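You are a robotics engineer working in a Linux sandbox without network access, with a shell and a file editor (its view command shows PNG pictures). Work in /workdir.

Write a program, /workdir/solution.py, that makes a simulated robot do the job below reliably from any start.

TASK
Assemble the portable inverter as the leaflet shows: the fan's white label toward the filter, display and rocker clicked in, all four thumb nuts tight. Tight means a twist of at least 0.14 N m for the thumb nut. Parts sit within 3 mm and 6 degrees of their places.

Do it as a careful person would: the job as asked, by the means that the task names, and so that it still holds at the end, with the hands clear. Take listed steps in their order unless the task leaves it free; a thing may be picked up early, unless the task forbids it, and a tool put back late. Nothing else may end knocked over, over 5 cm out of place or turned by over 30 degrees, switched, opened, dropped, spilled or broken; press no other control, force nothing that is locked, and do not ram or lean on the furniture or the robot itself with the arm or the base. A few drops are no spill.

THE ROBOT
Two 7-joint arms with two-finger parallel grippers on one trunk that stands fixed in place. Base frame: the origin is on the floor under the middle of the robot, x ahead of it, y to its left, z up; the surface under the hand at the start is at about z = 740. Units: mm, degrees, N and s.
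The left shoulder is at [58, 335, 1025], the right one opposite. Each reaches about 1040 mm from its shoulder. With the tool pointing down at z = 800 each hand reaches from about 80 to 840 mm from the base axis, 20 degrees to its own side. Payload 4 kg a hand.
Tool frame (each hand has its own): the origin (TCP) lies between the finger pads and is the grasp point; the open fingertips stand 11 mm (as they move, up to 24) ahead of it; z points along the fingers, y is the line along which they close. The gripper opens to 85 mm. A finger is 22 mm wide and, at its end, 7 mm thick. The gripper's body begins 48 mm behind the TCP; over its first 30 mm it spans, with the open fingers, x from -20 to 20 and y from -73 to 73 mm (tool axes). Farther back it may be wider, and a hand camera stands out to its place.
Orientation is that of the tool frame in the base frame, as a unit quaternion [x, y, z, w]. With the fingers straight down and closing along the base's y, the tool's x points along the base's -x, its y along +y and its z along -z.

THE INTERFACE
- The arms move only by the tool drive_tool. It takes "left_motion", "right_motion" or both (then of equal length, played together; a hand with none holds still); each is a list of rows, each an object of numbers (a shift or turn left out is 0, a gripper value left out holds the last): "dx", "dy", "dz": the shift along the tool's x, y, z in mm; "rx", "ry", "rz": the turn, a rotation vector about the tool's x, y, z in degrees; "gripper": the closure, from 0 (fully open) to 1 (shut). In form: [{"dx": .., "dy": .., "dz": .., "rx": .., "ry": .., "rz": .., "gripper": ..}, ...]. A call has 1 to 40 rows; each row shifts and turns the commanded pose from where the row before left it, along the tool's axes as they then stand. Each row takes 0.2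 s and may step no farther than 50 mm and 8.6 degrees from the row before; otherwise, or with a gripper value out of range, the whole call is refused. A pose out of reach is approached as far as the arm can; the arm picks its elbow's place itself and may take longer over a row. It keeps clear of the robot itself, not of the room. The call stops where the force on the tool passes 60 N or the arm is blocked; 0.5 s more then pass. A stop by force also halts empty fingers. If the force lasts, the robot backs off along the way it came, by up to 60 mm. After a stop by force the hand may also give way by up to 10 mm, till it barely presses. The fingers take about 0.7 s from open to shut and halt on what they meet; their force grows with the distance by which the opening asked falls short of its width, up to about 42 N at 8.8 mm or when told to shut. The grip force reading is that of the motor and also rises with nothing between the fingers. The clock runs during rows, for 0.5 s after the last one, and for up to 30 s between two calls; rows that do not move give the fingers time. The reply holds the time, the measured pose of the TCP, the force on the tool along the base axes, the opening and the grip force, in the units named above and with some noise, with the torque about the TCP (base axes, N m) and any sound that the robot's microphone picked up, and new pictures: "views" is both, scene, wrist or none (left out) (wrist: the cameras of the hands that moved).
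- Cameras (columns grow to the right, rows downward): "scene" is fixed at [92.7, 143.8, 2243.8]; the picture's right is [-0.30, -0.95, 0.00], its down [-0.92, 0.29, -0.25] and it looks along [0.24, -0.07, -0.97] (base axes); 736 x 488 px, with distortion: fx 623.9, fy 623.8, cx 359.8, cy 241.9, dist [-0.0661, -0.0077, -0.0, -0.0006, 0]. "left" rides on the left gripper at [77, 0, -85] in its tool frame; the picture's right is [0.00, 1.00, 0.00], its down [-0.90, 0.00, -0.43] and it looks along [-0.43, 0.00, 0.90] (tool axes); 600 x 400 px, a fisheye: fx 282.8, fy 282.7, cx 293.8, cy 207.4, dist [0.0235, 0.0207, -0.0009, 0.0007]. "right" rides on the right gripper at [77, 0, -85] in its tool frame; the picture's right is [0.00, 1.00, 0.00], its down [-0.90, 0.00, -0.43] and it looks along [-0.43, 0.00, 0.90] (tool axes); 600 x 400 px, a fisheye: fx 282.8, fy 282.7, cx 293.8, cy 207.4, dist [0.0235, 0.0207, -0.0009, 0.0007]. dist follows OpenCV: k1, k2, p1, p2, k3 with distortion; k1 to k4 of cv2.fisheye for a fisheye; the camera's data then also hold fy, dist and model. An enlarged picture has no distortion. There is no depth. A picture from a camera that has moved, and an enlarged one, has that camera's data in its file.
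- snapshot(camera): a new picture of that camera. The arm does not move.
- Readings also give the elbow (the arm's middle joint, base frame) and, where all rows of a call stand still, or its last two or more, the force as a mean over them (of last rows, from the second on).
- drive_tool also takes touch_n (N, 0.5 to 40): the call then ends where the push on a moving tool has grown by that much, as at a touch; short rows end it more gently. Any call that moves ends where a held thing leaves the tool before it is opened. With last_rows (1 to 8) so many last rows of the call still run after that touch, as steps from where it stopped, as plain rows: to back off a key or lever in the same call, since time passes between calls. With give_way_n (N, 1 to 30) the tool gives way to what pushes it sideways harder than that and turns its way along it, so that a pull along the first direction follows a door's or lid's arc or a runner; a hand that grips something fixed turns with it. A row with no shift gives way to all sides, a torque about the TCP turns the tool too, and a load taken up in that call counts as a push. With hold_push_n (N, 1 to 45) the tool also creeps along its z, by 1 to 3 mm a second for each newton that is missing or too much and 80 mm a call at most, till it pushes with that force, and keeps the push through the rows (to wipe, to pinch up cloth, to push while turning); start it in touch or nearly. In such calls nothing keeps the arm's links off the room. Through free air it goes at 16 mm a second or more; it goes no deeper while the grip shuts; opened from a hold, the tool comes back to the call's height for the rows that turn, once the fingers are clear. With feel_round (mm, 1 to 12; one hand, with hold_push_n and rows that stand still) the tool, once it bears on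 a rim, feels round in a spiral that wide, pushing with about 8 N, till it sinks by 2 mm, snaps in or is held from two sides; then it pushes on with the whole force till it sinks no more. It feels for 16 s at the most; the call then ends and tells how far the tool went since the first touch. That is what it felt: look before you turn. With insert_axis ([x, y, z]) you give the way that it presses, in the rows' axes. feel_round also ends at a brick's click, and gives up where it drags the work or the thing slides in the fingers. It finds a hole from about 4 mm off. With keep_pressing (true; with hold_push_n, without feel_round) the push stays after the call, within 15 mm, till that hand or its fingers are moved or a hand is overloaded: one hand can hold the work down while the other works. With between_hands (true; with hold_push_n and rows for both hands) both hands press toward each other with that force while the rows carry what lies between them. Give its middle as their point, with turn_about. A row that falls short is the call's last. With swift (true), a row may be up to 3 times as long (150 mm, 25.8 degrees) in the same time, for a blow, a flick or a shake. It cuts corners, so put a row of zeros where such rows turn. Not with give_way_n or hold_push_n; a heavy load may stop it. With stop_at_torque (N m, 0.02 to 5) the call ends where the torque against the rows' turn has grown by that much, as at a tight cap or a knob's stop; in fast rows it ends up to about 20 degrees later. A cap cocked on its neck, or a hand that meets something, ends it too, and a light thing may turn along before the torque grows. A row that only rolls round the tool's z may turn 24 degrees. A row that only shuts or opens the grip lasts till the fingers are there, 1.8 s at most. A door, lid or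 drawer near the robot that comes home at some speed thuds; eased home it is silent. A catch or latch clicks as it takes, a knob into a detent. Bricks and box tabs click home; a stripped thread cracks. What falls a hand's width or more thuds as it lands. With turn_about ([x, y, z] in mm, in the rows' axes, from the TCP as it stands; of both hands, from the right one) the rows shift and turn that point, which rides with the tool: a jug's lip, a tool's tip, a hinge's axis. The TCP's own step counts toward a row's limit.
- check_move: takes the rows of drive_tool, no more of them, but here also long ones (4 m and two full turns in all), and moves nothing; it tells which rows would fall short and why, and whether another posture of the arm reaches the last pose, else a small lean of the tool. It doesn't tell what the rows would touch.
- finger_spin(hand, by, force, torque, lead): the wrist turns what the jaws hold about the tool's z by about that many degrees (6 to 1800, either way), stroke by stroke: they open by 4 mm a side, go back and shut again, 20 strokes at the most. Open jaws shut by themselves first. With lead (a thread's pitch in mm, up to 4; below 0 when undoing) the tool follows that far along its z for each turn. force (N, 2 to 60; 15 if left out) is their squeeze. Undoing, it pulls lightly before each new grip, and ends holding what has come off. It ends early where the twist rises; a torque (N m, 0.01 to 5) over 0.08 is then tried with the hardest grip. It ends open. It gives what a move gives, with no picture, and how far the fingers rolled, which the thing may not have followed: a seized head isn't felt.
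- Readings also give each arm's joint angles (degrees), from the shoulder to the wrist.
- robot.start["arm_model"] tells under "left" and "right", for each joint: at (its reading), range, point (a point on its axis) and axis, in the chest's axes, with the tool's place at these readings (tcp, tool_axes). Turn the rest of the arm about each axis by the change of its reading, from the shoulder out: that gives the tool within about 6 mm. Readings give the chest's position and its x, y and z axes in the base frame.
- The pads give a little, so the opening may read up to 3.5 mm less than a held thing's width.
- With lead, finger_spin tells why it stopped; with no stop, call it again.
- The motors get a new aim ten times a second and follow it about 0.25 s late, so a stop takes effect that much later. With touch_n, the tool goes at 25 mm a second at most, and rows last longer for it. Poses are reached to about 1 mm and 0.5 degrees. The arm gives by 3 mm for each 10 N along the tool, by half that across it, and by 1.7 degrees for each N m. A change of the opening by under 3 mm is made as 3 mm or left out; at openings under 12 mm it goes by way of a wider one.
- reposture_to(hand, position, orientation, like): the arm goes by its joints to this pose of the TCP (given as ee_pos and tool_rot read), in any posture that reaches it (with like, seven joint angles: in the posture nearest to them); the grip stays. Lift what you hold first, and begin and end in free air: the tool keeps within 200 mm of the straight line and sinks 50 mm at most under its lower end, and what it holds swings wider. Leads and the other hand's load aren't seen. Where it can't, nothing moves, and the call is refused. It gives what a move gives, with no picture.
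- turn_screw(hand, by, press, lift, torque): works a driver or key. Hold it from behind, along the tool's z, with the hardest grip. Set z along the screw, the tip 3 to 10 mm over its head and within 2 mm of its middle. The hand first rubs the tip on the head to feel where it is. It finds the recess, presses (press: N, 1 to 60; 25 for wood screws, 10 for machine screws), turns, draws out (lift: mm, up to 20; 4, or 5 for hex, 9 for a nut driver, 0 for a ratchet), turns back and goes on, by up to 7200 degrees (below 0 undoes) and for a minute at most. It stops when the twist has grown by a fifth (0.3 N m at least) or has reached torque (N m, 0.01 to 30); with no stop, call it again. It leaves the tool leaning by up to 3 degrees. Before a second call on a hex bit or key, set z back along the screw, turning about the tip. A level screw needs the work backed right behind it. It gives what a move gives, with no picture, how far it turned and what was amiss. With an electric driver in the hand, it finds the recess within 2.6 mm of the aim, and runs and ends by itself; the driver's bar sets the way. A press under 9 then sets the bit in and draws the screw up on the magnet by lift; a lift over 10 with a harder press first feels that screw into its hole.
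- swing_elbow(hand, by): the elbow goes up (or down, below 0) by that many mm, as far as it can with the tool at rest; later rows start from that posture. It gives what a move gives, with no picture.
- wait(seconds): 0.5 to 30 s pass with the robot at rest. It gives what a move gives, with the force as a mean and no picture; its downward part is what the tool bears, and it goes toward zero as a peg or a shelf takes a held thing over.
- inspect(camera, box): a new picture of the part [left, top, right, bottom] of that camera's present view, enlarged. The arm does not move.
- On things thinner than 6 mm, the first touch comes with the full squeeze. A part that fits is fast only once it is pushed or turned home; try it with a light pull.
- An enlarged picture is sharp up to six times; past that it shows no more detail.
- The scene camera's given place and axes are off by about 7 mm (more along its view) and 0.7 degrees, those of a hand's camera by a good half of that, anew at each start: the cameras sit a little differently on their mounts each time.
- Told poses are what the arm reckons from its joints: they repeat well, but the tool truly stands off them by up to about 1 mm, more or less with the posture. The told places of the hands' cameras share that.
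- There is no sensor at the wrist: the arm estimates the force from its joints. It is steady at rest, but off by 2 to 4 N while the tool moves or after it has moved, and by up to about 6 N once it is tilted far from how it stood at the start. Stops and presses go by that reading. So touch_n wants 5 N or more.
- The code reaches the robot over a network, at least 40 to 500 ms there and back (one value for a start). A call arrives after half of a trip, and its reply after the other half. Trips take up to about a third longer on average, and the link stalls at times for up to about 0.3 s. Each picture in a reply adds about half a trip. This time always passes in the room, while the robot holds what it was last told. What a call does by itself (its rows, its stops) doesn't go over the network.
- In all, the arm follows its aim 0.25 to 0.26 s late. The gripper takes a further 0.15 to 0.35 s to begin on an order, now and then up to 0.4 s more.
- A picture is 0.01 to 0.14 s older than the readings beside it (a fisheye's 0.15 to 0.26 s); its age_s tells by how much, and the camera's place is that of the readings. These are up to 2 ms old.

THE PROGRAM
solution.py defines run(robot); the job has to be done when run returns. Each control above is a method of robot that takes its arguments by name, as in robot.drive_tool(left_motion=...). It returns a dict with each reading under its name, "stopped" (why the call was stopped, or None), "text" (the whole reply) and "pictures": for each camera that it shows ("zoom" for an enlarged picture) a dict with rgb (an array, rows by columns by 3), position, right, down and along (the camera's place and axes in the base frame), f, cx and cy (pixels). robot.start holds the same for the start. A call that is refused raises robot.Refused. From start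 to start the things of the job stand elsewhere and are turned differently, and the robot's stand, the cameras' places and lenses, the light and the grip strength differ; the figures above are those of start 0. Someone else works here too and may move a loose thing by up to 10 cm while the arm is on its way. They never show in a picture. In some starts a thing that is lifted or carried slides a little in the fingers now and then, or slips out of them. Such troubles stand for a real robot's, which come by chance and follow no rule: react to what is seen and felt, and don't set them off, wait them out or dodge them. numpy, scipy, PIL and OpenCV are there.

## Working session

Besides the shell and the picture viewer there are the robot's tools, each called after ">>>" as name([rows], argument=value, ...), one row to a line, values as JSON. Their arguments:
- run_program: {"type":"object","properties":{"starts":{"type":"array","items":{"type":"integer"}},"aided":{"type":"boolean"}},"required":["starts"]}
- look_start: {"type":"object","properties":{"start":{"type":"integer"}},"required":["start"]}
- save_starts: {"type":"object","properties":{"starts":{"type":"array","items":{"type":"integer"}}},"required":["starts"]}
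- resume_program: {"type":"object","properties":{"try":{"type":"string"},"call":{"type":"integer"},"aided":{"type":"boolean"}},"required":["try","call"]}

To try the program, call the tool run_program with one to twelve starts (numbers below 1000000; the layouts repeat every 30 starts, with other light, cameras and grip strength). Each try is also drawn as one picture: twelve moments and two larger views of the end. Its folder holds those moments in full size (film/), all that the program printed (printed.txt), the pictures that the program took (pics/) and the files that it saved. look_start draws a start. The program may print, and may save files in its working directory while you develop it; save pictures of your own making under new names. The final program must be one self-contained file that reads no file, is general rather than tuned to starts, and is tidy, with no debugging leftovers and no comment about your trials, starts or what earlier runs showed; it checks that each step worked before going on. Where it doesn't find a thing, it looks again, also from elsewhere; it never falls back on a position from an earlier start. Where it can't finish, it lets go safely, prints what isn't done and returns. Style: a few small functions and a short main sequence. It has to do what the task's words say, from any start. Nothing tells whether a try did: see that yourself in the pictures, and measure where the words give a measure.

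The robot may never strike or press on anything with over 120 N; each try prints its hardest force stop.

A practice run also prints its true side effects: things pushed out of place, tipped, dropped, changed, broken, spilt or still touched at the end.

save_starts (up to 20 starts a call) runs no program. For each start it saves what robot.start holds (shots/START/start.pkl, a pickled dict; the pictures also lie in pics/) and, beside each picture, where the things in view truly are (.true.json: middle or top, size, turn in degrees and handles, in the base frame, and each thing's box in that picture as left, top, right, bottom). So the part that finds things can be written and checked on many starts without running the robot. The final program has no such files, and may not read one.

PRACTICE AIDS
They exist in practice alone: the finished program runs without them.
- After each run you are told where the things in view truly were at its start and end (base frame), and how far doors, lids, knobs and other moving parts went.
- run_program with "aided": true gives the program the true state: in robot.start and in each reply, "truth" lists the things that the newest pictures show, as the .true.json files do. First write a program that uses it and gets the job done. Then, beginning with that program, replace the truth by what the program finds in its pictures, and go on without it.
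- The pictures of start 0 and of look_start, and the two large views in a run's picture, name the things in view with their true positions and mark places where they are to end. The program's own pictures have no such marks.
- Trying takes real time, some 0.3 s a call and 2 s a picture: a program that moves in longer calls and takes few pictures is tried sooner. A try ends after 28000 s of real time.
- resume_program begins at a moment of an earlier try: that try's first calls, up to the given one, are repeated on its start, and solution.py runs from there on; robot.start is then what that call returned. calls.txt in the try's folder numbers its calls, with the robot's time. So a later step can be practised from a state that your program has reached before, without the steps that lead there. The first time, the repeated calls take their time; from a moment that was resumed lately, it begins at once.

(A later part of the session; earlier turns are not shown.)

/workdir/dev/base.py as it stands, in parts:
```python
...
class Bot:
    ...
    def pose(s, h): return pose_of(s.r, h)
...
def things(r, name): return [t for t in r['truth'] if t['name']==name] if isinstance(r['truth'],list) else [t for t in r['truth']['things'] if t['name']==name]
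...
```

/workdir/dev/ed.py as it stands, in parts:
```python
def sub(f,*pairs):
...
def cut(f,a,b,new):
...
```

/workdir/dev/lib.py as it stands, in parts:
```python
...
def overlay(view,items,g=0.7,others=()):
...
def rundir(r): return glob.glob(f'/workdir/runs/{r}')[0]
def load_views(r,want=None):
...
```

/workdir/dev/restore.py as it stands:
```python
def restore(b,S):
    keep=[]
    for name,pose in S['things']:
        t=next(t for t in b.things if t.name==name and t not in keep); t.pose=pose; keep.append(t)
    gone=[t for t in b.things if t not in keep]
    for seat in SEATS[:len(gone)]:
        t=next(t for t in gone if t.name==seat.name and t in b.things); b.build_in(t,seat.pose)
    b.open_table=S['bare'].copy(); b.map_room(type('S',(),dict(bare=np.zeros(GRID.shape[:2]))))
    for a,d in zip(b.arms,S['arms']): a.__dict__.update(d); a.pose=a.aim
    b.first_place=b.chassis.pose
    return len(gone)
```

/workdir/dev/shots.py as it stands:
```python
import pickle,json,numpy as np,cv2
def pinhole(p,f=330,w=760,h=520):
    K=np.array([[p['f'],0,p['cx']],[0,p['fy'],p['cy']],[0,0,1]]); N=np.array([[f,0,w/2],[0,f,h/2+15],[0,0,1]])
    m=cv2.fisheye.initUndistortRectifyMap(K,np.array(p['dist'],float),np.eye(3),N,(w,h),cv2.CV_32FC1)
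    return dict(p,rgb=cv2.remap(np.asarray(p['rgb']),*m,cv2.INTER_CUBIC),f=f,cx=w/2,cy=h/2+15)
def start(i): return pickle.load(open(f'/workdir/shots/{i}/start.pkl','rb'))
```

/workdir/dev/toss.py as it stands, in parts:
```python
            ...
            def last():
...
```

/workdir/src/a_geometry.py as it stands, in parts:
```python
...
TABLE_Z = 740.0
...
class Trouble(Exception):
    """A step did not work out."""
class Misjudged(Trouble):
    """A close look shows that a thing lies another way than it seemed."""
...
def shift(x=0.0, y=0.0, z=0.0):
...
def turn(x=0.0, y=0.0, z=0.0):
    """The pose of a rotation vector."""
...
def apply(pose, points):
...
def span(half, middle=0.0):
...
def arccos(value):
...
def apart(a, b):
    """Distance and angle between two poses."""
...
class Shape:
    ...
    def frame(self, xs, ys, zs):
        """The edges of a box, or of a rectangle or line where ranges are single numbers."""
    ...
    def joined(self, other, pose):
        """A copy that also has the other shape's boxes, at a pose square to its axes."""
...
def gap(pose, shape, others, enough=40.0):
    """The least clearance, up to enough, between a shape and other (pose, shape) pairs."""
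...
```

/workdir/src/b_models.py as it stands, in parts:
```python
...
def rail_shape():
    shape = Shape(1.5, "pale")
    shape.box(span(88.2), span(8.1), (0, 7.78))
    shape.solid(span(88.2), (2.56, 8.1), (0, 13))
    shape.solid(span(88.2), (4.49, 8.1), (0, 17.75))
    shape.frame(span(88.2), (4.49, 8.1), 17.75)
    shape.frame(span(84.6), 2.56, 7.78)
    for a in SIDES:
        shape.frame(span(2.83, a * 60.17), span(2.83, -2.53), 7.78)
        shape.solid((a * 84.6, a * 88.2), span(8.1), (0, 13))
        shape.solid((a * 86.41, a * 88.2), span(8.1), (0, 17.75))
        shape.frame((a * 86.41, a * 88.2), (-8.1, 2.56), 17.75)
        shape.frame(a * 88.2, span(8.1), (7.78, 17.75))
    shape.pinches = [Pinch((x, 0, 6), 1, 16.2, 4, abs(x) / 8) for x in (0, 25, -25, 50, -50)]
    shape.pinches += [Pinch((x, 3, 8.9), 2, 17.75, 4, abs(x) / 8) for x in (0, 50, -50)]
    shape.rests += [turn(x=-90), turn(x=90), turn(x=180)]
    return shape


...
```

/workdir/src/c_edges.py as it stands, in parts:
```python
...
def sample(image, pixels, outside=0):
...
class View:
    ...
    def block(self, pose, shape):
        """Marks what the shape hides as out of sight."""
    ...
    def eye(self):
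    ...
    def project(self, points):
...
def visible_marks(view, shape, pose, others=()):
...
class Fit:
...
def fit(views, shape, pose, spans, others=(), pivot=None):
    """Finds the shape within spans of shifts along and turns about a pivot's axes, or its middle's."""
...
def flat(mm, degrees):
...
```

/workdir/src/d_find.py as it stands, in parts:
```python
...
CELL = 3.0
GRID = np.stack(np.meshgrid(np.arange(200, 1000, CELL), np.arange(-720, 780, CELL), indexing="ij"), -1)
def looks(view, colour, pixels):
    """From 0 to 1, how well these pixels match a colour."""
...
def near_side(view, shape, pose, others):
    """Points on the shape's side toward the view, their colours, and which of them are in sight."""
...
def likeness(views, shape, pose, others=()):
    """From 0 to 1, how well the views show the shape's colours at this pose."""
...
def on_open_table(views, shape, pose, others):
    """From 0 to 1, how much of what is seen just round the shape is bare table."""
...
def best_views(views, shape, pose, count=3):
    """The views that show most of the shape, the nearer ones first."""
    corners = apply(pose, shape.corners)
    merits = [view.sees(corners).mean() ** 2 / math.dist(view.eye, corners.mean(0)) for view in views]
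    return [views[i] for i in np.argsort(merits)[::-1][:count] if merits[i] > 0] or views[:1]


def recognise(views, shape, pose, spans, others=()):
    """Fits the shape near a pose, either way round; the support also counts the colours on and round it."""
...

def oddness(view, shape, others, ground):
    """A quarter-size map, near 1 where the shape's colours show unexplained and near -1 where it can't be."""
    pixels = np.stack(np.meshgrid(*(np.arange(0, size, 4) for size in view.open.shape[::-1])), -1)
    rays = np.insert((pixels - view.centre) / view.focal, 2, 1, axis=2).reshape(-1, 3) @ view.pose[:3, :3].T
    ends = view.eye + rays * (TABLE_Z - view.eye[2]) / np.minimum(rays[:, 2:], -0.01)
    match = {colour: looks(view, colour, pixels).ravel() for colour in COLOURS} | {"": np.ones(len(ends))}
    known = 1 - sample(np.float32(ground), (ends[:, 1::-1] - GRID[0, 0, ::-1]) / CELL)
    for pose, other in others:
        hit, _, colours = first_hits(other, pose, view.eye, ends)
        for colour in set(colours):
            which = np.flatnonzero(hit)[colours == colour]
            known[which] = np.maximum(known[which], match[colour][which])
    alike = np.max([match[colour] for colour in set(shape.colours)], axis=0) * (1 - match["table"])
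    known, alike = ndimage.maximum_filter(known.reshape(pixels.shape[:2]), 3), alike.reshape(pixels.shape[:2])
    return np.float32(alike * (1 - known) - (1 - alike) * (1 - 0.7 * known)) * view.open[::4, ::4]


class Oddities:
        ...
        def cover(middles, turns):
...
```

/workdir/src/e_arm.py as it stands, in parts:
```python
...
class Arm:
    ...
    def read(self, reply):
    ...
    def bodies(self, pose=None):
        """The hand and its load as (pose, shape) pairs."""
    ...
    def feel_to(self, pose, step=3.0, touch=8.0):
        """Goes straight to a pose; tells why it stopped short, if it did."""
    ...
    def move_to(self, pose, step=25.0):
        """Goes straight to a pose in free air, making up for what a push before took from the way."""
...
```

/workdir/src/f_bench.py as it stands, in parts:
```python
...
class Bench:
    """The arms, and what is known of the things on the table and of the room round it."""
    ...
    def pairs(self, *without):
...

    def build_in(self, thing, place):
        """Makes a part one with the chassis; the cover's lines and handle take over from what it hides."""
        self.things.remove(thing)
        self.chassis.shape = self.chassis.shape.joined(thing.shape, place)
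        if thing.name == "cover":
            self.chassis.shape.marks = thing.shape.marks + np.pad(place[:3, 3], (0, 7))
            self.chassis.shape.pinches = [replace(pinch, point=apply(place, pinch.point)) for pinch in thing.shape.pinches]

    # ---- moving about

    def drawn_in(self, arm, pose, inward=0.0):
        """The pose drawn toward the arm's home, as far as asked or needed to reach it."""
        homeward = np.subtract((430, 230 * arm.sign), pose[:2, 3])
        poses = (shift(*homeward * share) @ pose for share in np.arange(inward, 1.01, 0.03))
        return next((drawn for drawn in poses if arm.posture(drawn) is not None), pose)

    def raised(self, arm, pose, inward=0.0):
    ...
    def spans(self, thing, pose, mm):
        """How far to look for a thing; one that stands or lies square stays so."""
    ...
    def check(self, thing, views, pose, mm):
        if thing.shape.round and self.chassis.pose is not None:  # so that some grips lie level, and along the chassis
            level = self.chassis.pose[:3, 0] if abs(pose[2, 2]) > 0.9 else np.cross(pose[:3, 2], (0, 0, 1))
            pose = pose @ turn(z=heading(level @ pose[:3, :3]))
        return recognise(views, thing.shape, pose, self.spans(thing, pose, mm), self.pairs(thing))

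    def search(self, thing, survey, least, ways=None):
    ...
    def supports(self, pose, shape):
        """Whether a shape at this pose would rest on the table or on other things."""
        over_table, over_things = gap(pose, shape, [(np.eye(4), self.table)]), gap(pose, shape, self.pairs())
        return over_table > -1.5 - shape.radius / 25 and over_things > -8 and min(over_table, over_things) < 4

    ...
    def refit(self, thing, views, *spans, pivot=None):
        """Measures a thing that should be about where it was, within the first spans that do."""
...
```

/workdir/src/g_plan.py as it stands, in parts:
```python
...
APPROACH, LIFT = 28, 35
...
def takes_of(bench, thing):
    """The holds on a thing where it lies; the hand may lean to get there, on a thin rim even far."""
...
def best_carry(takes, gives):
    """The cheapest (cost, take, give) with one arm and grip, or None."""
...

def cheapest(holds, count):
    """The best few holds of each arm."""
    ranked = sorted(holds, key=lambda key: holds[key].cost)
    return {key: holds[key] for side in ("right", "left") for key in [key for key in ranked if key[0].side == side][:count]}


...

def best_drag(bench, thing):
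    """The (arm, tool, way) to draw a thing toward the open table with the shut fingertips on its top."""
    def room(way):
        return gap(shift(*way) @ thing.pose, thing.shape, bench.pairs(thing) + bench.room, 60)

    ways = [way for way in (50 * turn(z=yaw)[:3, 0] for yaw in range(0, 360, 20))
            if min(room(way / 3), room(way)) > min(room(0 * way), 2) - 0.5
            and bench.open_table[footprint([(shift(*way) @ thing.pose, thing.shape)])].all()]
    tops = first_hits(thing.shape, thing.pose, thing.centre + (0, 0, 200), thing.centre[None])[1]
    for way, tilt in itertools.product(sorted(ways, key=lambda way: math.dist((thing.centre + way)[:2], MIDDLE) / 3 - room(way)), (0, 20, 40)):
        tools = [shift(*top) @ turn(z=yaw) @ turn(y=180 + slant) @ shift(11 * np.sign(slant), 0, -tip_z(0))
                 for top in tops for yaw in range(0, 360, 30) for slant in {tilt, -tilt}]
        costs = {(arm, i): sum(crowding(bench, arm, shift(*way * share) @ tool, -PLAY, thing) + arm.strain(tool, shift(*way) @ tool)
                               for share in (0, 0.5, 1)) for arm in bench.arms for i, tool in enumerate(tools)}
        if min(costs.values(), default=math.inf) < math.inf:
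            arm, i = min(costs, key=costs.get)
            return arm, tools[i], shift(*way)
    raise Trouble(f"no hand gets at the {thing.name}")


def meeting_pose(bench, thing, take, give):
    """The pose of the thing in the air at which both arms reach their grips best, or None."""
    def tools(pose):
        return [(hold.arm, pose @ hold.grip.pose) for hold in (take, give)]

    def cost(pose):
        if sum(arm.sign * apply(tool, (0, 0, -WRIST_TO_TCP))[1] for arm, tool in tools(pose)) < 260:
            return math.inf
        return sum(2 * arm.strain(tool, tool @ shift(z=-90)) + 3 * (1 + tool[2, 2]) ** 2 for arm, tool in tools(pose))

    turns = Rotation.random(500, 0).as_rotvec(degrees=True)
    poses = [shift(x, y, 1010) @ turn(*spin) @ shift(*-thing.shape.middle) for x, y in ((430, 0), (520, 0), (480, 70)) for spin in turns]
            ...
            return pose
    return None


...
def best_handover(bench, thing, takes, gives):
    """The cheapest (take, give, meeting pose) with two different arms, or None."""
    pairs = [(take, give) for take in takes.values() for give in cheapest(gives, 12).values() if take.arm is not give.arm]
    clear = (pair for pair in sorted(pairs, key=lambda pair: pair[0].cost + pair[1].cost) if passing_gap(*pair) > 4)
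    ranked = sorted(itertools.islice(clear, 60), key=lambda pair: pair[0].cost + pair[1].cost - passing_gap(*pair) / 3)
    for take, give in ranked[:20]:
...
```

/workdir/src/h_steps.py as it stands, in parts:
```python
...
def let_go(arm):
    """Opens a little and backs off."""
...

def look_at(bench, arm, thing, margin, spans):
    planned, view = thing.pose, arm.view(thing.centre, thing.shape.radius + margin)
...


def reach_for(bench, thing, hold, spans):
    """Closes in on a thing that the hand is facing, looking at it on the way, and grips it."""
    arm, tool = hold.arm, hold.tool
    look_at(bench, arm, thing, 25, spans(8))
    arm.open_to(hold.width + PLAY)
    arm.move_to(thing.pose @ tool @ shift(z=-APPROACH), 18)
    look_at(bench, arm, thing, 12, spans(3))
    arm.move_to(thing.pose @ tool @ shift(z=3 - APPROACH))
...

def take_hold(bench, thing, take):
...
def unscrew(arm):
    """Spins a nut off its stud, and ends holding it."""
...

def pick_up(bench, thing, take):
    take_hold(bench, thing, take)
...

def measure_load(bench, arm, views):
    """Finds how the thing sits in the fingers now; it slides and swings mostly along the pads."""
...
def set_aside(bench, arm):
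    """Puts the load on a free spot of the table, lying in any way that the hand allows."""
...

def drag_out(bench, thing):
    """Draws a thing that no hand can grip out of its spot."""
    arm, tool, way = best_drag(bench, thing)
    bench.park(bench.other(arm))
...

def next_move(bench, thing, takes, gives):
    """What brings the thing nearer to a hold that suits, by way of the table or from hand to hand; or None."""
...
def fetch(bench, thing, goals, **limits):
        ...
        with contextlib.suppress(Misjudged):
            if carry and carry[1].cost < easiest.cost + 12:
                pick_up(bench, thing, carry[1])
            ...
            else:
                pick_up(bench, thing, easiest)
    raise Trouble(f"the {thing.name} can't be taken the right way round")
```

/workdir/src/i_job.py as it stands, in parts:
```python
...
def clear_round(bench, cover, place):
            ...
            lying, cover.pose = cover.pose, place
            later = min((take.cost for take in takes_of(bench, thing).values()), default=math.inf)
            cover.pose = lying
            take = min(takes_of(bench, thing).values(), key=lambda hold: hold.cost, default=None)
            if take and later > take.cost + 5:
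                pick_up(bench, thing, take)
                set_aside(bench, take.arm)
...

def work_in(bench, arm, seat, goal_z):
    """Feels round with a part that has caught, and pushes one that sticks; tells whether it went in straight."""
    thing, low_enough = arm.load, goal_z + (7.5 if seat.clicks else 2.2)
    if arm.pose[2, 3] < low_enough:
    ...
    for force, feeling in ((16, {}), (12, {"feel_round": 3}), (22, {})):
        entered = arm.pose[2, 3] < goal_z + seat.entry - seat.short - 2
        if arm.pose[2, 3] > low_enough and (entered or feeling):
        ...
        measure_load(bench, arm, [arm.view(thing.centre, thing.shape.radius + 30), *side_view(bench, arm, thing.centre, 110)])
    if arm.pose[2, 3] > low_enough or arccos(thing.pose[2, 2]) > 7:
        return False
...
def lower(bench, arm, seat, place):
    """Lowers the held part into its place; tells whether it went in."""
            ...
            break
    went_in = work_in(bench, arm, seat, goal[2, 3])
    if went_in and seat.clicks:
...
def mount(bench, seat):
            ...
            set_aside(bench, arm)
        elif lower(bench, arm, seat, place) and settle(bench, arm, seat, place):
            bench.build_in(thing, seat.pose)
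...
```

```bash
cd /workdir && cat src/a_geometry.py; cat dev/ed.py dev/plan.sh
```

```text
"""Assembles the portable inverter. Units: mm, degrees, N; poses are 4x4 matrices."""
import contextlib
import copy
import functools
import itertools
import math
from dataclasses import dataclass, replace

import cv2
import numpy as np
from scipy import ndimage, optimize, spatial
from scipy.spatial.transform import Rotation

TABLE_Z = 740.0
SIDES = (1, -1)


class Trouble(Exception):
    """A step did not work out."""


class Misjudged(Trouble):
    """A close look shows that a thing lies another way than it seemed."""


# ---------------------------------------------------------------- geometry

def shift(x=0.0, y=0.0, z=0.0):
    pose = np.eye(4)
    pose[:3, 3] = x, y, z
    return pose


def turn(x=0.0, y=0.0, z=0.0):
    """The pose of a rotation vector."""
    pose = np.eye(4)
    pose[:3, :3] = cv2.Rodrigues(np.radians([x, y, z]))[0]
    return pose


def inverse(pose):
    return np.linalg.inv(pose)


def apply(pose, points):
    return np.asarray(points, float) @ pose[:3, :3].T + pose[:3, 3]


def unit(vectors):
    return vectors / (np.linalg.norm(vectors, axis=-1, keepdims=True) + 1e-12)


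def span(half, middle=0.0):
    return middle - half, middle + half


def rotation_of(pose):
    return Rotation.from_matrix(pose[:3, :3]).as_rotvec(degrees=True)


def heading(vector):
    return math.degrees(math.atan2(vector[1], vector[0]))


def arccos(value):
    return math.degrees(math.acos(min(1.0, max(-1.0, value))))


def apart(a, b):
    """Distance and angle between two poses."""
    return np.linalg.norm(a[:3, 3] - b[:3, 3]), arccos((np.sum(a[:3, :3] * b[:3, :3]) - 1) / 2)


class Shape:
    """A thing in its own frame: coloured boxes, the lines that a camera sees, and where to grip it."""

    def __init__(self, spacing=3.0, colour=""):
        self.spacing, self.colour = spacing, colour
        self.boxes, self.colours = np.zeros((0, 2, 3)), []
        self.marks = np.zeros((0, 10))  # point, direction, normal of a flat figure, radius of a rod
        self.pinches = []
        self.symmetries = [np.eye(4)]
        self.rests = [np.eye(4)]  # the ways it can lie on the table
        self.rocks = False  # whether it tends to lie askew
        self.twins = []  # turns after which it looks nearly the same
        self.round = False  # about its z

    def line(self, start, end, radius=0.0, normal=(0, 0, 0)):
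        start, end = np.array(start, float), np.array(end, float)
        count = max(1, round(2.2 * np.sqrt(np.linalg.norm(end - start) / self.spacing)))
        marks = [[*(start + (end - start) * (i + 0.8) / (count + 0.6)), *unit(end - start), *normal, radius]
                 for i in range(count)]
        self.marks = np.vstack([self.marks, marks])

    def outline(self, corners):
        for start, end in zip(corners, corners[1:] + corners[:1]):
            self.line(start, end)

    def frame(self, xs, ys, zs):
        """The edges of a box, or of a rectangle or line where ranges are single numbers."""
        corners = list(itertools.product(*map(np.atleast_1d, (xs, ys, zs))))
        normal = (np.ptp(corners, 0) == 0) * (len(corners) == 4)
        for start, end in itertools.combinations(corners, 2):
            if np.count_nonzero(np.subtract(start, end)) == 1:
                self.line(start, end, normal=normal)

    def ring(self, centre, radius, axis=2):
        u, v = np.delete(np.eye(3), axis, 0)
        angles = np.linspace(0, 2 * np.pi, round(10 * np.sqrt(radius / self.spacing)), endpoint=False)
        marks = [[*(centre + radius * (c * u + s * v)), *(c * v - s * u), *np.eye(3)[axis], 0]
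                 for c, s in zip(np.cos(angles), np.sin(angles))]
        self.marks = np.vstack([self.marks, marks])

    def solid(self, xs, ys, zs, colour=None):
        self.boxes = np.vstack([self.boxes, [np.sort([xs, ys, zs]).T]])
        self.colours = self.colours + [self.colour if colour is None else colour]
        self.corners = np.array([corner for box in self.boxes for corner in itertools.product(*box.T)])
        self.middle = (self.corners.min(0) + self.corners.max(0)) / 2
        self.radius = np.linalg.norm(self.corners - self.middle, axis=1).max()

    def box(self, xs, ys, zs, colour=None):
        self.solid(xs, ys, zs, colour)
        self.frame(xs, ys, zs)

    def rod(self, start, end, radius, colour=None):
        self.line(start, end, radius)
        self.line(start, end, -radius)
        pad = 0.8 * radius * np.equal(start, end)
        self.solid(*zip(np.minimum(start, end) - pad, np.maximum(start, end) + pad), colour)

    def joined(self, other, pose):
        """A copy that also has the other shape's boxes, at a pose square to its axes."""
        whole = copy.copy(self)
        for box, colour in zip(other.boxes, other.colours):
            whole.solid(*apply(pose, box).T, colour)
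        return whole

    def lying(self, rest, x=0.0, y=0.0, yaw=0.0):
        """Its pose on the table, with its middle over a point."""
        pose = rest @ shift(*-self.middle)
        return shift(x, y, TABLE_Z - apply(pose, self.corners)[:, 2].min()) @ turn(z=yaw) @ pose


def entries(starts, ends, boxes, margin=0.0):
    """At what share of its length each ray enters each box grown by the margin; inf if never."""
    starts = np.reshape(starts, (-1, 1, 3))
    rays = np.reshape(ends, (-1, 1, 3)) - starts + 1e-9
    low, high = (boxes[:, 0] - margin - starts) / rays, (boxes[:, 1] + margin - starts) / rays
    enter, leave = np.minimum(low, high).max(2), np.maximum(low, high).min(2)
    return np.where((enter < leave) & (leave > 0), enter, np.inf)


def hidden(points, eye, pose, shape, margin):
    """Which points have the shape between them and the eye."""
    off_ray = np.linalg.norm(np.cross(unit(points - eye), apply(pose, shape.middle) - eye), axis=1)
    near, back = off_ray < shape.radius + 1, inverse(pose)
    near[near] = (entries(apply(back, points[near]), apply(back, eye), shape.boxes, margin) < 1).any(1)
    return near


def gap(pose, shape, others, enough=40.0):
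    """The least clearance, up to enough, between a shape and other (pose, shape) pairs."""
    least, back = enough, inverse(pose)
    for other_pose, other in others:
        relative = back @ other_pose
        if math.dist(apply(relative, other.middle), shape.middle) - shape.radius - other.radius > least:
            continue
        turned = relative[:3, :3].T
        axes = np.vstack([np.eye(3), turned, np.cross(np.eye(3)[:, None], turned).reshape(9, 3)])
        axes = unit(axes[np.abs(axes).max(1) > 1e-3]).T
        between = np.abs((shape.boxes.mean(1) @ axes)[:, None] - apply(relative, other.boxes.mean(1)) @ axes)
        widths = (np.ptp(shape.boxes, 1) @ np.abs(axes))[:, None] + np.ptp(other.boxes, 1) @ np.abs(turned @ axes)
        least = min(least, (between - widths / 2).max(2).min())
    return least


def sub(f,*pairs):
    import glob
    f=f if '/' in f else glob.glob('/workdir/src/'+f+'*')[0]; s=open(f).read()
    for a,b in zip(pairs[::2],pairs[1::2]):
        assert a in s,(f,a); s=s.replace(a,b)
    open(f,'w').write(s)
def cut(f,a,b,new):
    import glob
    f=f if '/' in f else glob.glob('/workdir/src/'+f+'*')[0]; s=open(f).read()
    i=s.index(a); j=s.index(b,i+1) if b else len(s); open(f,'w').write(s[:i]+new+s[j:])
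cd /workdir; export OMP_NUM_THREADS=1 OPENBLAS_NUM_THREADS=1; (python dev/t_plan.py '?[0-4]' > /tmp/p1 2>&1 & python dev/t_plan.py '?[5-9]' > /tmp/p2 2>&1; wait)
cat /tmp/p1 /tmp/p2 | python -c "
import sys,re
s=sys.stdin.read(); s=re.sub(r'( +!! \w+ unreachable row[^\n]*\n)+',' UNREACH',s)
s=re.sub(r'  [a-z]+ \[[lr] w\d+ t(0|15) e\d+ > t(0|15) e\d+ j-?\d+\](?=  |The)','',s); s=re.sub(r' [je]-?\d+','',s)
s=re.sub(r'(nut|display|rocker) \[\w w\d+ t\d+ > t\d+\] \[\w w\d+ t(0|15) > t(0|15)\]',lambda m:m[1][0].upper()+'R',s); print(re.sub(' +',' ',s).replace('The inverter is assembled.',' OK'))" | cut -c1-300
```

```bash
cd /workdir && cat dev/lib.py; cat /tmp/t2.py
```

```text
import sys,glob,pickle,time,os,json
sys.path.insert(0,'/workdir/dev')
exec(compile(''.join(open(f).read() for f in sorted(glob.glob('/workdir/src/*.py'))),'/workdir/solution.py','exec'))
from mont import mont
from reach import truth
np.set_printoptions(precision=2,suppress=True,linewidth=200)
def P6(x): return shift(*x[:3])@turn(*x[3:])
def V6(T): return np.r_[T[:3,3],rotation_of(T)]
def overlay(view,items,g=0.7,others=()):
    im=np.ascontiguousarray((255*(view.image[...,::-1]/255)**g).astype('u1'))
    for k,(pose,shape) in enumerate(items):
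        P,W=marks_from(view,shape,pose); s=visible_marks(view,shape,pose,others)
        a=view.project(P[s]); t=unit(view.project(P[s]+0.1*W[s])-a)
        for u,v in zip(a,t): cv2.line(im,tuple(((u-2.5*v)*16).astype(int)),tuple(((u+2.5*v)*16).astype(int)),[(0,0,255),(0,255,0),(255,0,255),(0,255,255)][k%4],1,cv2.LINE_AA,4)
    return np.ascontiguousarray(im[::-1,::-1])
NAMES={'inverter chassis':'chassis','board rail':'rail','tested circuit board':'board','case fan':'fan','air filter':'filter','louvred end plate':'louvre','outlet end plate':'outlet','inverter cover':'cover','thumb nut':'nut','display module':'display','power rocker':'rocker','plate stand':'stand'}
from shots import start as shot_start
def unpickle(f):
    f=open(f,'rb'); out=[]
    while True:
        try: out.append(pickle.load(f))
        except EOFError: return out
def rundir(r): return glob.glob(f'/workdir/runs/{r}')[0]
def load_views(r,want=None):
    d=rundir(r); M=unpickle(d+'/views.pkl'); F=sorted(glob.glob(d+'/pics/*zoom.png'),key=lambda f:int(os.path.basename(f).split('_')[0])); V={}
    tint={m['side']:m['tint'] for m in M if m['tint'] is not None}; err={m['side']:m['err'] for m in M}
    st=glob.glob(d+'/state_*.pkl')
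    if st:
        for h,a in zip(('right','left'),pickle.load(open(st[0],'rb'))['arms']): tint[h]=a['table_tint']; err[h]=a['mount_error']
    for m,f in zip(M,F[-len(M):]):
        if want and not want(m): continue
        v=View(dict(rgb=cv2.imread(f)[...,::-1],f=m['f'],cx=m['c'][0],cy=m['c'][1]),m['pose']@inverse(m['err'])@err[m['side']],tint.get(m['side']))
        if m['box'] not in PAD_BOXES: v.block(m['tool'],finger_shape(round(m['opening'])))
        v.m=m; V[m['n']]=v
    return V
def states(r): return sorted(int(f.split('_')[-1][:-4]) for f in glob.glob(rundir(r)+'/state_*.pkl'))
class FakeRobot: start=shot_start(0)
def load_bench(r,n=None):
    S=pickle.load(open(f'{rundir(r)}/state_{n or states(r)[0]}.pkl','rb')); b=Bench(FakeRobot); restore(b,S); return b
exec(open('/workdir/dev/restore.py').read())
exec(open('/workdir/dev/meas.py').read())
import sys; a=sys.argv[1:]; sys.argv=['x','none']
exec(open('/workdir/dev/t_plan.py').read())
R=Fake(); b=_B(R); k=restore(b,pickle.load(open(rundir(a[0])+f'/state_{a[1]}.pkl','rb'))); R.bind(b)
mount(b,SEATS[k])
```

```bash
cd /workdir && export OMP_NUM_THREADS=1 OPENBLAS_NUM_THREADS=1 && cat > /tmp/t3.py <<'E'
exec(open('/workdir/dev/lib.py').read())
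r='035_start292'
b=Bench(FakeRobot); S=pickle.load(open(rundir(r)+'/hunt_2503.pkl','rb'))
fs=sorted(int(f.split('_')[-1][:-4]) for f in glob.glob(rundir(r)+'/fetch_*.pkl')); n=max(f for f in fs if f<2503)
S=pickle.load(open(rundir(r)+f'/fetch_{n}.pkl','rb')); restore(b,S)
V=load_views(r,lambda m:2470<m['n']<=2503); vs=best_views(list(V.values()),b.chassis.shape,b.chassis.pose)
c=b.chassis; o=b.pairs(c)
f=fit(vs,c.shape,c.pose,flat(12,3),o); print(f.support,likeness(vs,c.shape,f.pose,o),on_open_table(vs,c.shape,f.pose,o))
m={}
for v in vs:
    P,C,s=near_side(v,c.shape,f.pose,o)
    for k in set(C[s])-{''}: m.setdefault(k,[]).extend(looks(v,k,v.project(P[s&(C==k)])))
print({k:(len(x),round(float(np.mean(x)),2)) for k,x in m.items()})
cv2.imwrite('/tmp/a.png',np.hstack([overlay(v,[(f.pose,c.shape)]) for v in vs]))
E
python /tmp/t3.py
```

```text
Traceback (most recent call last):
  File "/tmp/t3.py", line 5, in <module>
    S=pickle.load(open(rundir(r)+f'/fetch_{n}.pkl','rb')); restore(b,S)
                                                           ~~~~~~~^^^^^
  File "<string>", line 7, in restore
StopIteration
```

```bash
cd /workdir && cat dev/restore.py; export OMP_NUM_THREADS=1 OPENBLAS_NUM_THREADS=1; sed -i "s/; restore(b,S)/; S['things']=[t for t in S['things'] if t[0]!='fan']; restore(b,S)/" /tmp/t3.py; python /tmp/t3.py
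```

```text
def restore(b,S):
    keep=[]
    for name,pose in S['things']:
        t=next(t for t in b.things if t.name==name and t not in keep); t.pose=pose; keep.append(t)
    gone=[t for t in b.things if t not in keep]
    for seat in SEATS[:len(gone)]:
        t=next(t for t in gone if t.name==seat.name and t in b.things); b.build_in(t,seat.pose)
    b.open_table=S['bare'].copy(); b.map_room(type('S',(),dict(bare=np.zeros(GRID.shape[:2]))))
    for a,d in zip(b.arms,S['arms']): a.__dict__.update(d); a.pose=a.aim
    b.first_place=b.chassis.pose
    return len(gone)
0.7820630458428744 0.6351055151553614 0.6907300461867922
{np.str_('green'): (6, 0.0), np.str_('blue'): (1187, 0.96), np.str_('dark'): (134, 0.62), np.str_('pale'): (28, 0.38), np.str_('red'): (3, 1.0)}
```

View /tmp/a.png

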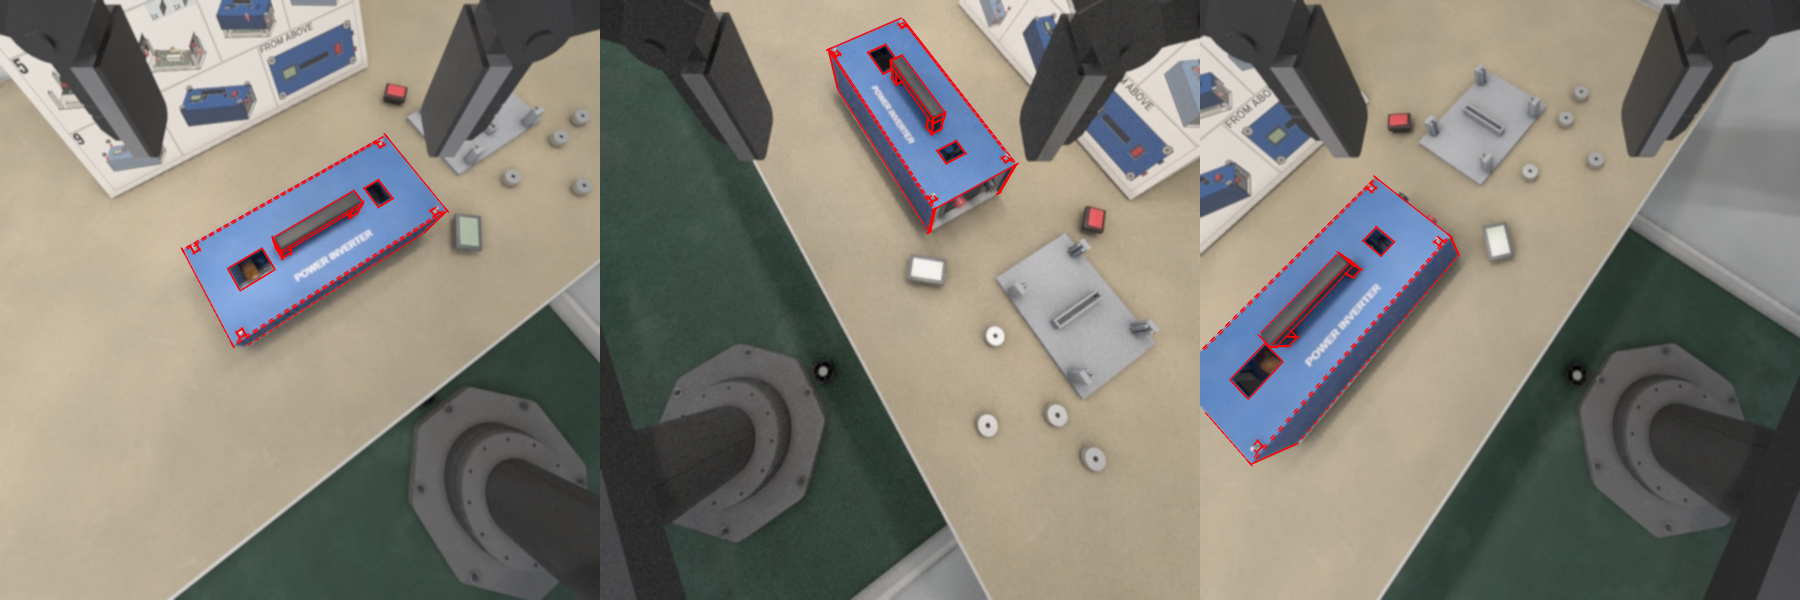

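```bash
cd /workdir && cp -r src /tmp/src_035 && cat > /tmp/e.py <<'E'
exec(open('/workdir/dev/ed.py').read())
sub('b','''        shape.frame(span(2.83, a * 60.17), span(2.83, -2.53), 7.78)
''','''        for z in (0, 7.78):
            shape.frame(span(2.83, a * 60.17), span(2.83, -2.53), z)
''')
cut('f','    def build_in','    # ---- moving about','''    def build_in(self, thing, place):
        """Makes a part one with the chassis; the cover's lines, colours and handle take over from what it hides."""
        self.things.remove(thing)
        inner, whole = self.chassis.shape, self.chassis.shape.joined(thing.shape, place)
        if thing.name == "cover":
            whole.marks = thing.shape.marks + np.pad(place[:3, 3], (0, 7))
            whole.colours = [""] * len(inner.colours) + thing.shape.colours
            whole.pinches = [replace(pinch, point=apply(place, pinch.point)) for pinch in thing.shape.pinches]
        self.chassis.shape = whole

''')
sub('f','''        return recognise(views, thing.shape, pose, self.spans(thing, pose, mm), self.pairs(thing))
''','''        found = recognise(views, thing.shape, pose, self.spans(thing, pose, mm), self.pairs(thing))
        strayed = thing.pose is None and thing.last is not None and math.dist(found.pose[:2, 3], thing.last[:2, 3]) > 250
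        return Fit(found.pose, found.support * (0.75 if strayed else 1))
''','''        over_table, over_things = gap(pose, shape, [(np.eye(4), self.table)]), gap(pose, shape, self.pairs())
''','''        corners = apply(pose, shape.corners)
        inland = at_cells(ndimage.binary_fill_holes(self.open_table), corners) > 0.5
        over_table, over_things = corners[inland, 2].min(initial=math.inf) - TABLE_Z, gap(pose, shape, self.pairs())
''')
sub('d','''    known = 1 - sample(np.float32(ground), (ends[:, 1::-1] - GRID[0, 0, ::-1]) / CELL)
''','''    known = 1 - at_cells(ground, ends)
''','''def oddness(''','''def at_cells(cells, points):
    return sample(np.float32(cells), (points[:, 1::-1] - GRID[0, 0, ::-1]) / CELL)


def oddness(''')
cut('g','def best_drag','def meeting_pose','')
sub('g','''    pairs = [(take, give) for take in takes.values() for give in cheapest(gives, 12).values() if take.arm is not give.arm]
''','''    pairs = [(take, give) for take in takes.values() for give in cheapest(gives, 12).values()
             if take.arm is not give.arm and arccos(take.grip.pose[:, 2] @ give.grip.pose[:, 2]) < 140]
''','with two different arms, or None','with two hands that are not face to face, or None')
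cut('h','def drag_out','def next_move','''def make_room(bench, thing):
    """Moves aside the loose part that lies nearest to a thing that no hand gets at."""
    gaps = {other: gap(thing.pose, thing.shape, [(other.pose, other.shape)]) for other in bench.things
            if other is not thing and other.pose is not None and other.name not in ("chassis", "stand")}
    for other in sorted(gaps, key=gaps.get):
        if gaps[other] < 30 and (take := easiest(takes_of(bench, other))):
            pick_up(bench, other, take)
            set_aside(bench, take.arm)
            return
    thing.doubted = True
    raise Trouble(f"no hand gets at the {thing.name}")


''')
sub('g','''def cheapest(''','''def easiest(holds):
    return min(holds.values(), key=lambda hold: hold.cost, default=None)


def cheapest(''')
sub('h','''            drag_out(bench, thing)
        carry, easiest = best_carry(takes, gives), min(takes.values(), key=lambda take: take.cost)
''','''            make_room(bench, thing)
            continue
        carry = best_carry(takes, gives)
''','easiest.cost','easiest(takes).cost','pick_up(bench, thing, easiest)','pick_up(bench, thing, easiest(takes))')
sub('i','''            later = min((take.cost for take in takes_of(bench, thing).values()), default=math.inf)
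            cover.pose = lying
            take = min(takes_of(bench, thing).values(), key=lambda hold: hold.cost, default=None)
            if take and later > take.cost + 5:
''','''            later = easiest(takes_of(bench, thing))
            cover.pose = lying
            take = easiest(takes_of(bench, thing))
            if take and (not later or later.cost > take.cost + 5):
''')
cut('h','def look_at','def reach_for','''def look_at(bench, arm, thing, spans, close=False):
    """Measures a thing before it is gripped; from close by it is enough that its colours are still there."""
    planned, others = thing.pose, bench.pairs(thing)
    view = arm.view(thing.centre, thing.shape.radius + (12 if close else 25))
    try:
        if visible_marks(view, thing.shape, planned, others).sum() > 25:
            bench.refit(thing, [view], *spans(3 if close else 8))
    except Trouble:
        if not close or likeness([view], thing.shape, planned, others) < 0.65:
            raise
    if apart(planned, thing.pose)[1] > 10:
        thing.doubted = False
        raise Misjudged(f"the {thing.name} lies another way than it seemed")


''')
sub('h','look_at(bench, arm, thing, 25, spans(8))','look_at(bench, arm, thing, spans)','look_at(bench, arm, thing, 12, spans(3))','look_at(bench, arm, thing, spans, close=True)')
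cut('h','def pick_up','def measure_load','''def comes_free(bench, arm):
    """Lifts the load out of the chassis; if the chassis comes along, it is set down again."""
    def steadiness():
        view = bench.other(arm).view(chassis.centre, 150)
        view.block(*arm.bodies()[0])
        return fit([view], chassis.shape, chassis.pose, flat(6, 2), bench.pairs(chassis)).support

    chassis, caught = bench.chassis, arm.pose
    before = steadiness()
    arm.move_to(shift(z=25) @ caught, 4)
    if steadiness() > 0.75 * before - 0.03:
        return True
    arm.feel_to(caught)
    return False


def pick_up(bench, thing, take):
    arm = take.arm
    take_hold(bench, thing, take)
    lifted, clearance = shift(z=LIFT) @ arm.aim, gap(thing.pose, thing.shape, [(bench.chassis.pose, bench.chassis.shape)])
    if thing.name == "nut" and clearance < -2.5:
        unscrew(arm)
    if clearance < 1 and not comes_free(bench, arm):
        let_go(arm)
        raise Trouble(f"the {thing.name} sticks in the chassis")
    arm.move_to(lifted, 7)


''')
sub('i','def work_in(bench, arm, seat, goal_z):','def work_in(bench, arm, seat, goal):','''    thing, low_enough = arm.load, goal_z + (7.5''','''    thing, low_enough = arm.load, goal[2, 3] + (7.5''','< goal_z + seat.entry','< goal[2, 3] + seat.entry',
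 'arccos(thing.pose[2, 2]) > 7','arccos(thing.pose[2, :3] @ (goal @ hold)[2, :3]) > 7','work_in(bench, arm, seat, goal[2, 3])','work_in(bench, arm, seat, goal)',
 'elif lower(bench, arm, seat, place) and settle','elif (lower(bench, arm, seat, place) or not comes_free(bench, arm)) and settle')
E
python /tmp/e.py; export OMP_NUM_THREADS=1 OPENBLAS_NUM_THREADS=1; cat >> /tmp/t3.py <<'E'
for g in (c.pose, c.pose@turn(z=180)):
    f=fit(vs,c.shape,g,flat(12,3),o); print(f.support,likeness(vs,c.shape,f.pose,o))
E
python /tmp/t3.py; cat src/c_edges.py
```

```text
0.7820630458428744 0.8454294146324853 0.6907300461867922
{np.str_('blue'): (1187, 0.96), np.str_('dark'): (99, 0.65)}
0.7820630458428744 0.8454294146324853
0.739570135998752 0.8509671363685273

# ---------------------------------------------------------------- fitting shapes to pictures

def camera_pose(picture):
    pose = np.eye(4)
    pose[:3] = np.stack([picture[key] for key in ("right", "down", "along", "position")], 1)
    return pose


def sample(image, pixels, outside=0):
    flat = np.asarray(pixels, np.float32).reshape(-1, 2)
    padded = np.pad(flat, ((0, 1024 - len(flat) % 1024), (0, 0))).reshape(-1, 1024, 2)
    values = cv2.remap(image, padded, None, cv2.INTER_LINEAR, borderValue=outside)
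    return values.reshape(-1, *image.shape[2:])[:len(flat)].reshape(pixels.shape[:-1] + image.shape[2:])


class View:
    """An enlarged picture, with its camera's pose and the tints that the table has in it."""

    def __init__(self, picture, pose, table_tint=None):
        self.focal, self.centre = picture["f"], np.array([picture["cx"], picture["cy"]])
        self.pose, self.table_tint = pose, table_tint
        self.shade = 0.0  # by how much the hand's shadow may darken what it shows
        self.image = cv2.GaussianBlur(np.asarray(picture["rgb"], np.float32), (0, 0), 0.7)
        slopes = np.linalg.norm(self.image[::4, 2:] - self.image[::4, :-2], axis=2) / 2
        self.grain = max(1.5, 2.2 * float(np.percentile(slopes, 40)))
        self.open = np.pad(np.ones_like(self.image[4:-4, 4:-4, 0]), 4)

    def block(self, pose, shape):
        """Marks what the shape hides as out of sight."""
        for corners in apply(pose, shape.corners).reshape(-1, 8, 3):
            if ((corners - self.eye) @ self.pose[:3, 2]).min() > 1:
                cv2.fillConvexPoly(self.open, cv2.convexHull(self.project(corners).astype(np.int32)), 0)

    @property
    def eye(self):
        return self.pose[:3, 3]

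    def tints(self):
        """Brightness, red against blue, and green against both, as logarithms."""
        mix = np.float32([[1 / 3, 1 / 3, 1 / 3], [1, 0, -1], [-0.5, 1, -0.5]])
        return np.log(cv2.GaussianBlur(self.image, (0, 0), 0.8) + 6) @ mix.T

    def distances(self):
        """For eight directions, quarter pixels to the nearest edge that runs that way."""
        dx, dy = cv2.Sobel(self.image, -1, 1, 0), cv2.Sobel(self.image, -1, 0, 1)
        edges = cv2.Canny(dx.astype(np.int16), dy.astype(np.int16), 7 * self.grain, 12 * self.grain, L2gradient=True) > 0
        doubled = np.angle(np.sum((dy[edges] - 1j * dx[edges]) ** 2, axis=1))
        maps = np.ones((8, *edges.shape), np.uint8)
        for sector, blank in enumerate(maps):
            blank[edges] = np.cos(doubled - sector * np.pi / 4) < 0.77
            blank[:] = np.minimum(4 * cv2.distanceTransform(blank, cv2.DIST_L2, 3), 255)
        return maps

    def project(self, points):
        local = (points - self.eye) @ self.pose[:3, :3]
        return self.centre + self.focal * local[..., :2] / np.maximum(local[..., 2:], 1)

    def sees(self, points, others=()):
        seen = sample(self.open, self.project(points)) > 0.99
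        for pose, shape in others:
            seen[seen] = ~hidden(points[seen], self.eye, pose, shape, 0.5)
        return seen


def marks_from(view, shape, pose):
    """Places and directions of the shape's marks, round outlines as this view has them."""
    points, ways = apply(pose, shape.marks[:, :3]), shape.marks[:, 3:6] @ pose[:3, :3].T
    return points + shape.marks[:, 9:] * unit(np.cross(ways, points - view.eye)), ways


def visible_marks(view, shape, pose, others=()):
    points, ways = marks_from(view, shape, pose)
    sights, normals = unit(points - view.eye), shape.marks[:, 6:9] @ pose[:3, :3].T
    end_on = np.abs((sights * ways).sum(1)) > 0.97
    edge_on = np.abs((sights * normals).sum(1)) < 0.25 * normals.any(1)
    seen = view.sees(points, others) & ~end_on & ~edge_on
    seen[seen] = ~hidden(points[seen], view.eye, pose, shape, -0.05)
    return seen


def scan_across(view, points, ways, reach):
    """Slope of the picture across each mark, and pixels across it per mm that it moves."""
    pixels = view.project(points)
    along = unit(view.project(points + 0.1 * ways) - pixels)
    across = along[:, ::-1] * [-1, 1]
    grid = pixels[:, None] + np.arange(-reach - 1, reach + 2)[:, None] * across[:, None]
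    limit = np.array(view.image.shape[1::-1]) - 1
    colours = sum(sample(view.image, np.clip(grid + k * along[:, None], 0, limit)) for k in (-3, -1, 1, 3)) / 4
    slopes = np.linalg.norm(colours[:, 2:] - colours[:, :-2], axis=2) / (2 * view.grain)
    gains = np.stack([((view.project(points + 0.1 * axis) - pixels) * across).sum(1) / 0.1 for axis in np.eye(3)], 1)
    return slopes, gains


def scan(views, shape, pose, pivot, reach, others):
    """Slopes across all marks in sight, and how the six freedoms of the pivot move the marks."""
    slopes, gains = [], []
    for view in views:
        points, ways = marks_from(view, shape, pose)
        seen = visible_marks(view, shape, pose, others)
        slope, gain = scan_across(view, points[seen], ways[seen], reach)
        gain, levers = gain @ pivot[:3, :3], apply(inverse(pivot), points[seen])
        slopes.append(slope)
        gains.append(np.hstack([gain, np.radians(np.cross(levers, gain))]))
    return np.vstack(slopes), np.vstack(gains)


def nearest_edges(slopes, spread):
    """For each mark, the offset in pixels of the likeliest edge and how clear that edge is."""
    left, middle, right = slopes[:, :-2], slopes[:, 1:-1], slopes[:, 2:]
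    clear = np.where((middle >= left) & (middle > right), middle ** 2 / (1 + middle ** 2), 0)
    offsets = np.arange(middle.shape[1]) - middle.shape[1] // 2 + np.clip(
        (right - left) / (2 * np.maximum(2 * middle - left - right, 1e-6)), -0.5, 0.5)
    best = (clear * middle ** 0.25 * np.exp(-0.5 * (offsets / spread) ** 2)).argmax(1)
    rows = np.arange(len(best))
    return offsets[rows, best], clear[rows, best]


def moved(pose, pivot, step):
    return pivot @ shift(*step[:3]) @ turn(*step[3:]) @ inverse(pivot) @ pose


def middle_of(shape, pose):
    return shift(*apply(pose, shape.middle))


@dataclass
class Fit:
    pose: np.ndarray
    support: float  # share of the marks in sight that lie on an edge of the picture

    def __gt__(self, other):
        return self.support > other.support


def refine(views, shape, pose, spans, others, pivot, step):
    """Draws the shape from that step onto the nearest edges, and weakly back to the pose."""
    loose = np.flatnonzero(spans)
    pull = np.diag((3 / np.take(spans, loose)) ** 2)
    for spread in (4, 3, 2, 1.5, 1, 1):
        slopes, gains = scan(views, shape, moved(pose, pivot, step), pivot @ shift(*step[:3]), int(2 * spread) + 2, others)
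        if len(slopes) < 12:
            return Fit(pose, 0.0)
        offsets, clear = nearest_edges(slopes, spread)
        gains, change = gains[:, loose], np.zeros(len(loose))
        for _ in range(4):
            weighted = gains.T * clear ** 2 / (1 + ((offsets - gains @ change) / (0.7 * spread)) ** 2) ** 2
            change = np.linalg.solve(weighted @ gains + pull + 0.3 * np.eye(len(loose)), weighted @ offsets - pull @ step[loose])
        step = step + change @ np.eye(6)[loose]
    hits = clear * np.exp(-0.5 * ((offsets - gains @ change) / 1.2) ** 2)
    return Fit(moved(pose, pivot, step), float(hits.sum() / (len(hits) + 5)))


def edge_distances(view, points, ways):
    """For marks at many poses, the pixels to the nearest edge that runs their way."""
    pixels = view.project(points)
    along = view.project(points + ways) - pixels
    sector = np.rint(np.arctan2(along[..., 1], along[..., 0]) * (8 / np.pi)).astype(int) % 8
    column, row = np.clip(pixels + 0.5, 0, np.array(view.open.shape[::-1]) - 1).astype(int).transpose(2, 0, 1)
    return view.distances[sector, row, column] / np.float32(4)


def snap(views, shape, pose, spans, others, pivot):
    """The step within the spans that puts most marks on edges."""
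    random, sights = np.random.default_rng(0), []
    for view in views:
        chosen = random.permutation(np.flatnonzero(visible_marks(view, shape, pose, others)))[:180 // len(views)]
        points, ways = marks_from(view, shape, pose)
        sights.append((view, apply(inverse(pivot), points[chosen]), ways[chosen] @ pivot[:3, :3]))
    reach = max(view.focal / math.dist(view.eye, pivot[:3, 3]) for view in views) * (
        max(spans[:3]) + math.radians(max(spans[3:])) * shape.radius / 2)
    slides = np.hstack([pose[:3, :3].T @ pivot[:3, :3], np.zeros((3, 3))]) * spans  # long edges leave these ways loose
    steps = random.uniform(-1, 1, (2500, 6)) * spans
    steps[0] = 0
    for blur in np.geomspace(max(reach / 7, 2), 1.2, 7):
        turns = Rotation.from_rotvec(-steps[:, 3:], degrees=True).as_matrix() @ pivot[:3, :3].T
        distances = np.hstack([edge_distances(view, points @ turns + apply(pivot, steps[:, None, :3]), ways @ turns)
                               for view, points, ways in sights])
        best = steps[np.argsort(-np.sum(1 / (1 + distances / blur), axis=1), kind="stable")[:30]]
        nudged = np.repeat(best, 20, 0) + random.normal(size=(600, 6)) * spans * 0.7 * blur / reach
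        slid = best[random.integers(5, size=150)] + random.uniform(-1, 1, (150, 1)) * np.tile(slides, (50, 1))
        steps = np.clip(np.vstack([best, nudged, slid]), -np.array(spans), spans)
    return steps[0]


def fit(views, shape, pose, spans, others=(), pivot=None):
    """Finds the shape within spans of shifts along and turns about a pivot's axes, or its middle's."""
    task = views, shape, pose, spans, others, middle_of(shape, pose) if pivot is None else pivot
    near, far = refine(*task, np.zeros(6)), refine(*task, snap(*task))
    found = far if far.support > near.support + 0.015 else near
    spin = heading(found.pose[:3, 0] @ pose[:3, :3]) * shape.round
    return Fit(found.pose @ turn(z=-spin), found.support)


def flat(mm, degrees):
    return mm, mm, 0, 0, 0, degrees


def free(mm, degrees):
    return mm, mm, mm, degrees, degrees, degrees


def mount_error(pad_views, tool, views, shape, guess):
    """How a hand's camera is off its told place, judged by the pads and by a thing on the table."""
    def freed(some_views, some_shape, pose):
        return refine(some_views, some_shape, pose, free(99, 99), (), middle_of(some_shape, pose), np.zeros(6))

    def pose_of(values):
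        return shift(*values[:3]) @ turn(*values[3:6])

    def miss(view, error, marks, true_pose, seen_pose):
        told_pose = view.pose @ inverse(view.pose @ error) @ true_pose
        return (view.project(apply(told_pose, marks)) - view.project(apply(seen_pose, marks))).ravel() / view.focal

    def misses(values):
        error, pose = pose_of(values), guess @ shift(*values[6:8]) @ turn(z=values[8])
        return np.hstack([miss(pad_views[0], error, pads.marks[:, :3], tool, seen_pads.pose) / 2,
                          *(miss(view, error, shape.marks[::8, :3], pose, found.pose) for view, found in zip(views, seen))])

    pads, pads_pose = pad_shape(), tool
    for mm in (13, 6, 3):
        pads_pose = fit(pad_views, pads, pads_pose, (mm, mm, 13, 0, 0, 1.5)).pose
    seen_pads = freed(pad_views, pads, pads_pose)
    seen = [freed([view], shape, fit([view], shape, guess, (20, 20, 10, 0, 0, 3)).pose) for view in views]
    result = optimize.least_squares(misses, np.zeros(9))
    mount_error.info=[round(f.support,2) for f in [seen_pads,*seen]],np.round(result.fun.std()*1000,2)  #DEV
    if min(found.support for found in [seen_pads, *seen]) < 0.25 or result.fun.std() > 0.002:
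        raise Trouble("the camera's place is not clear")
    return pose_of(result.x)
```

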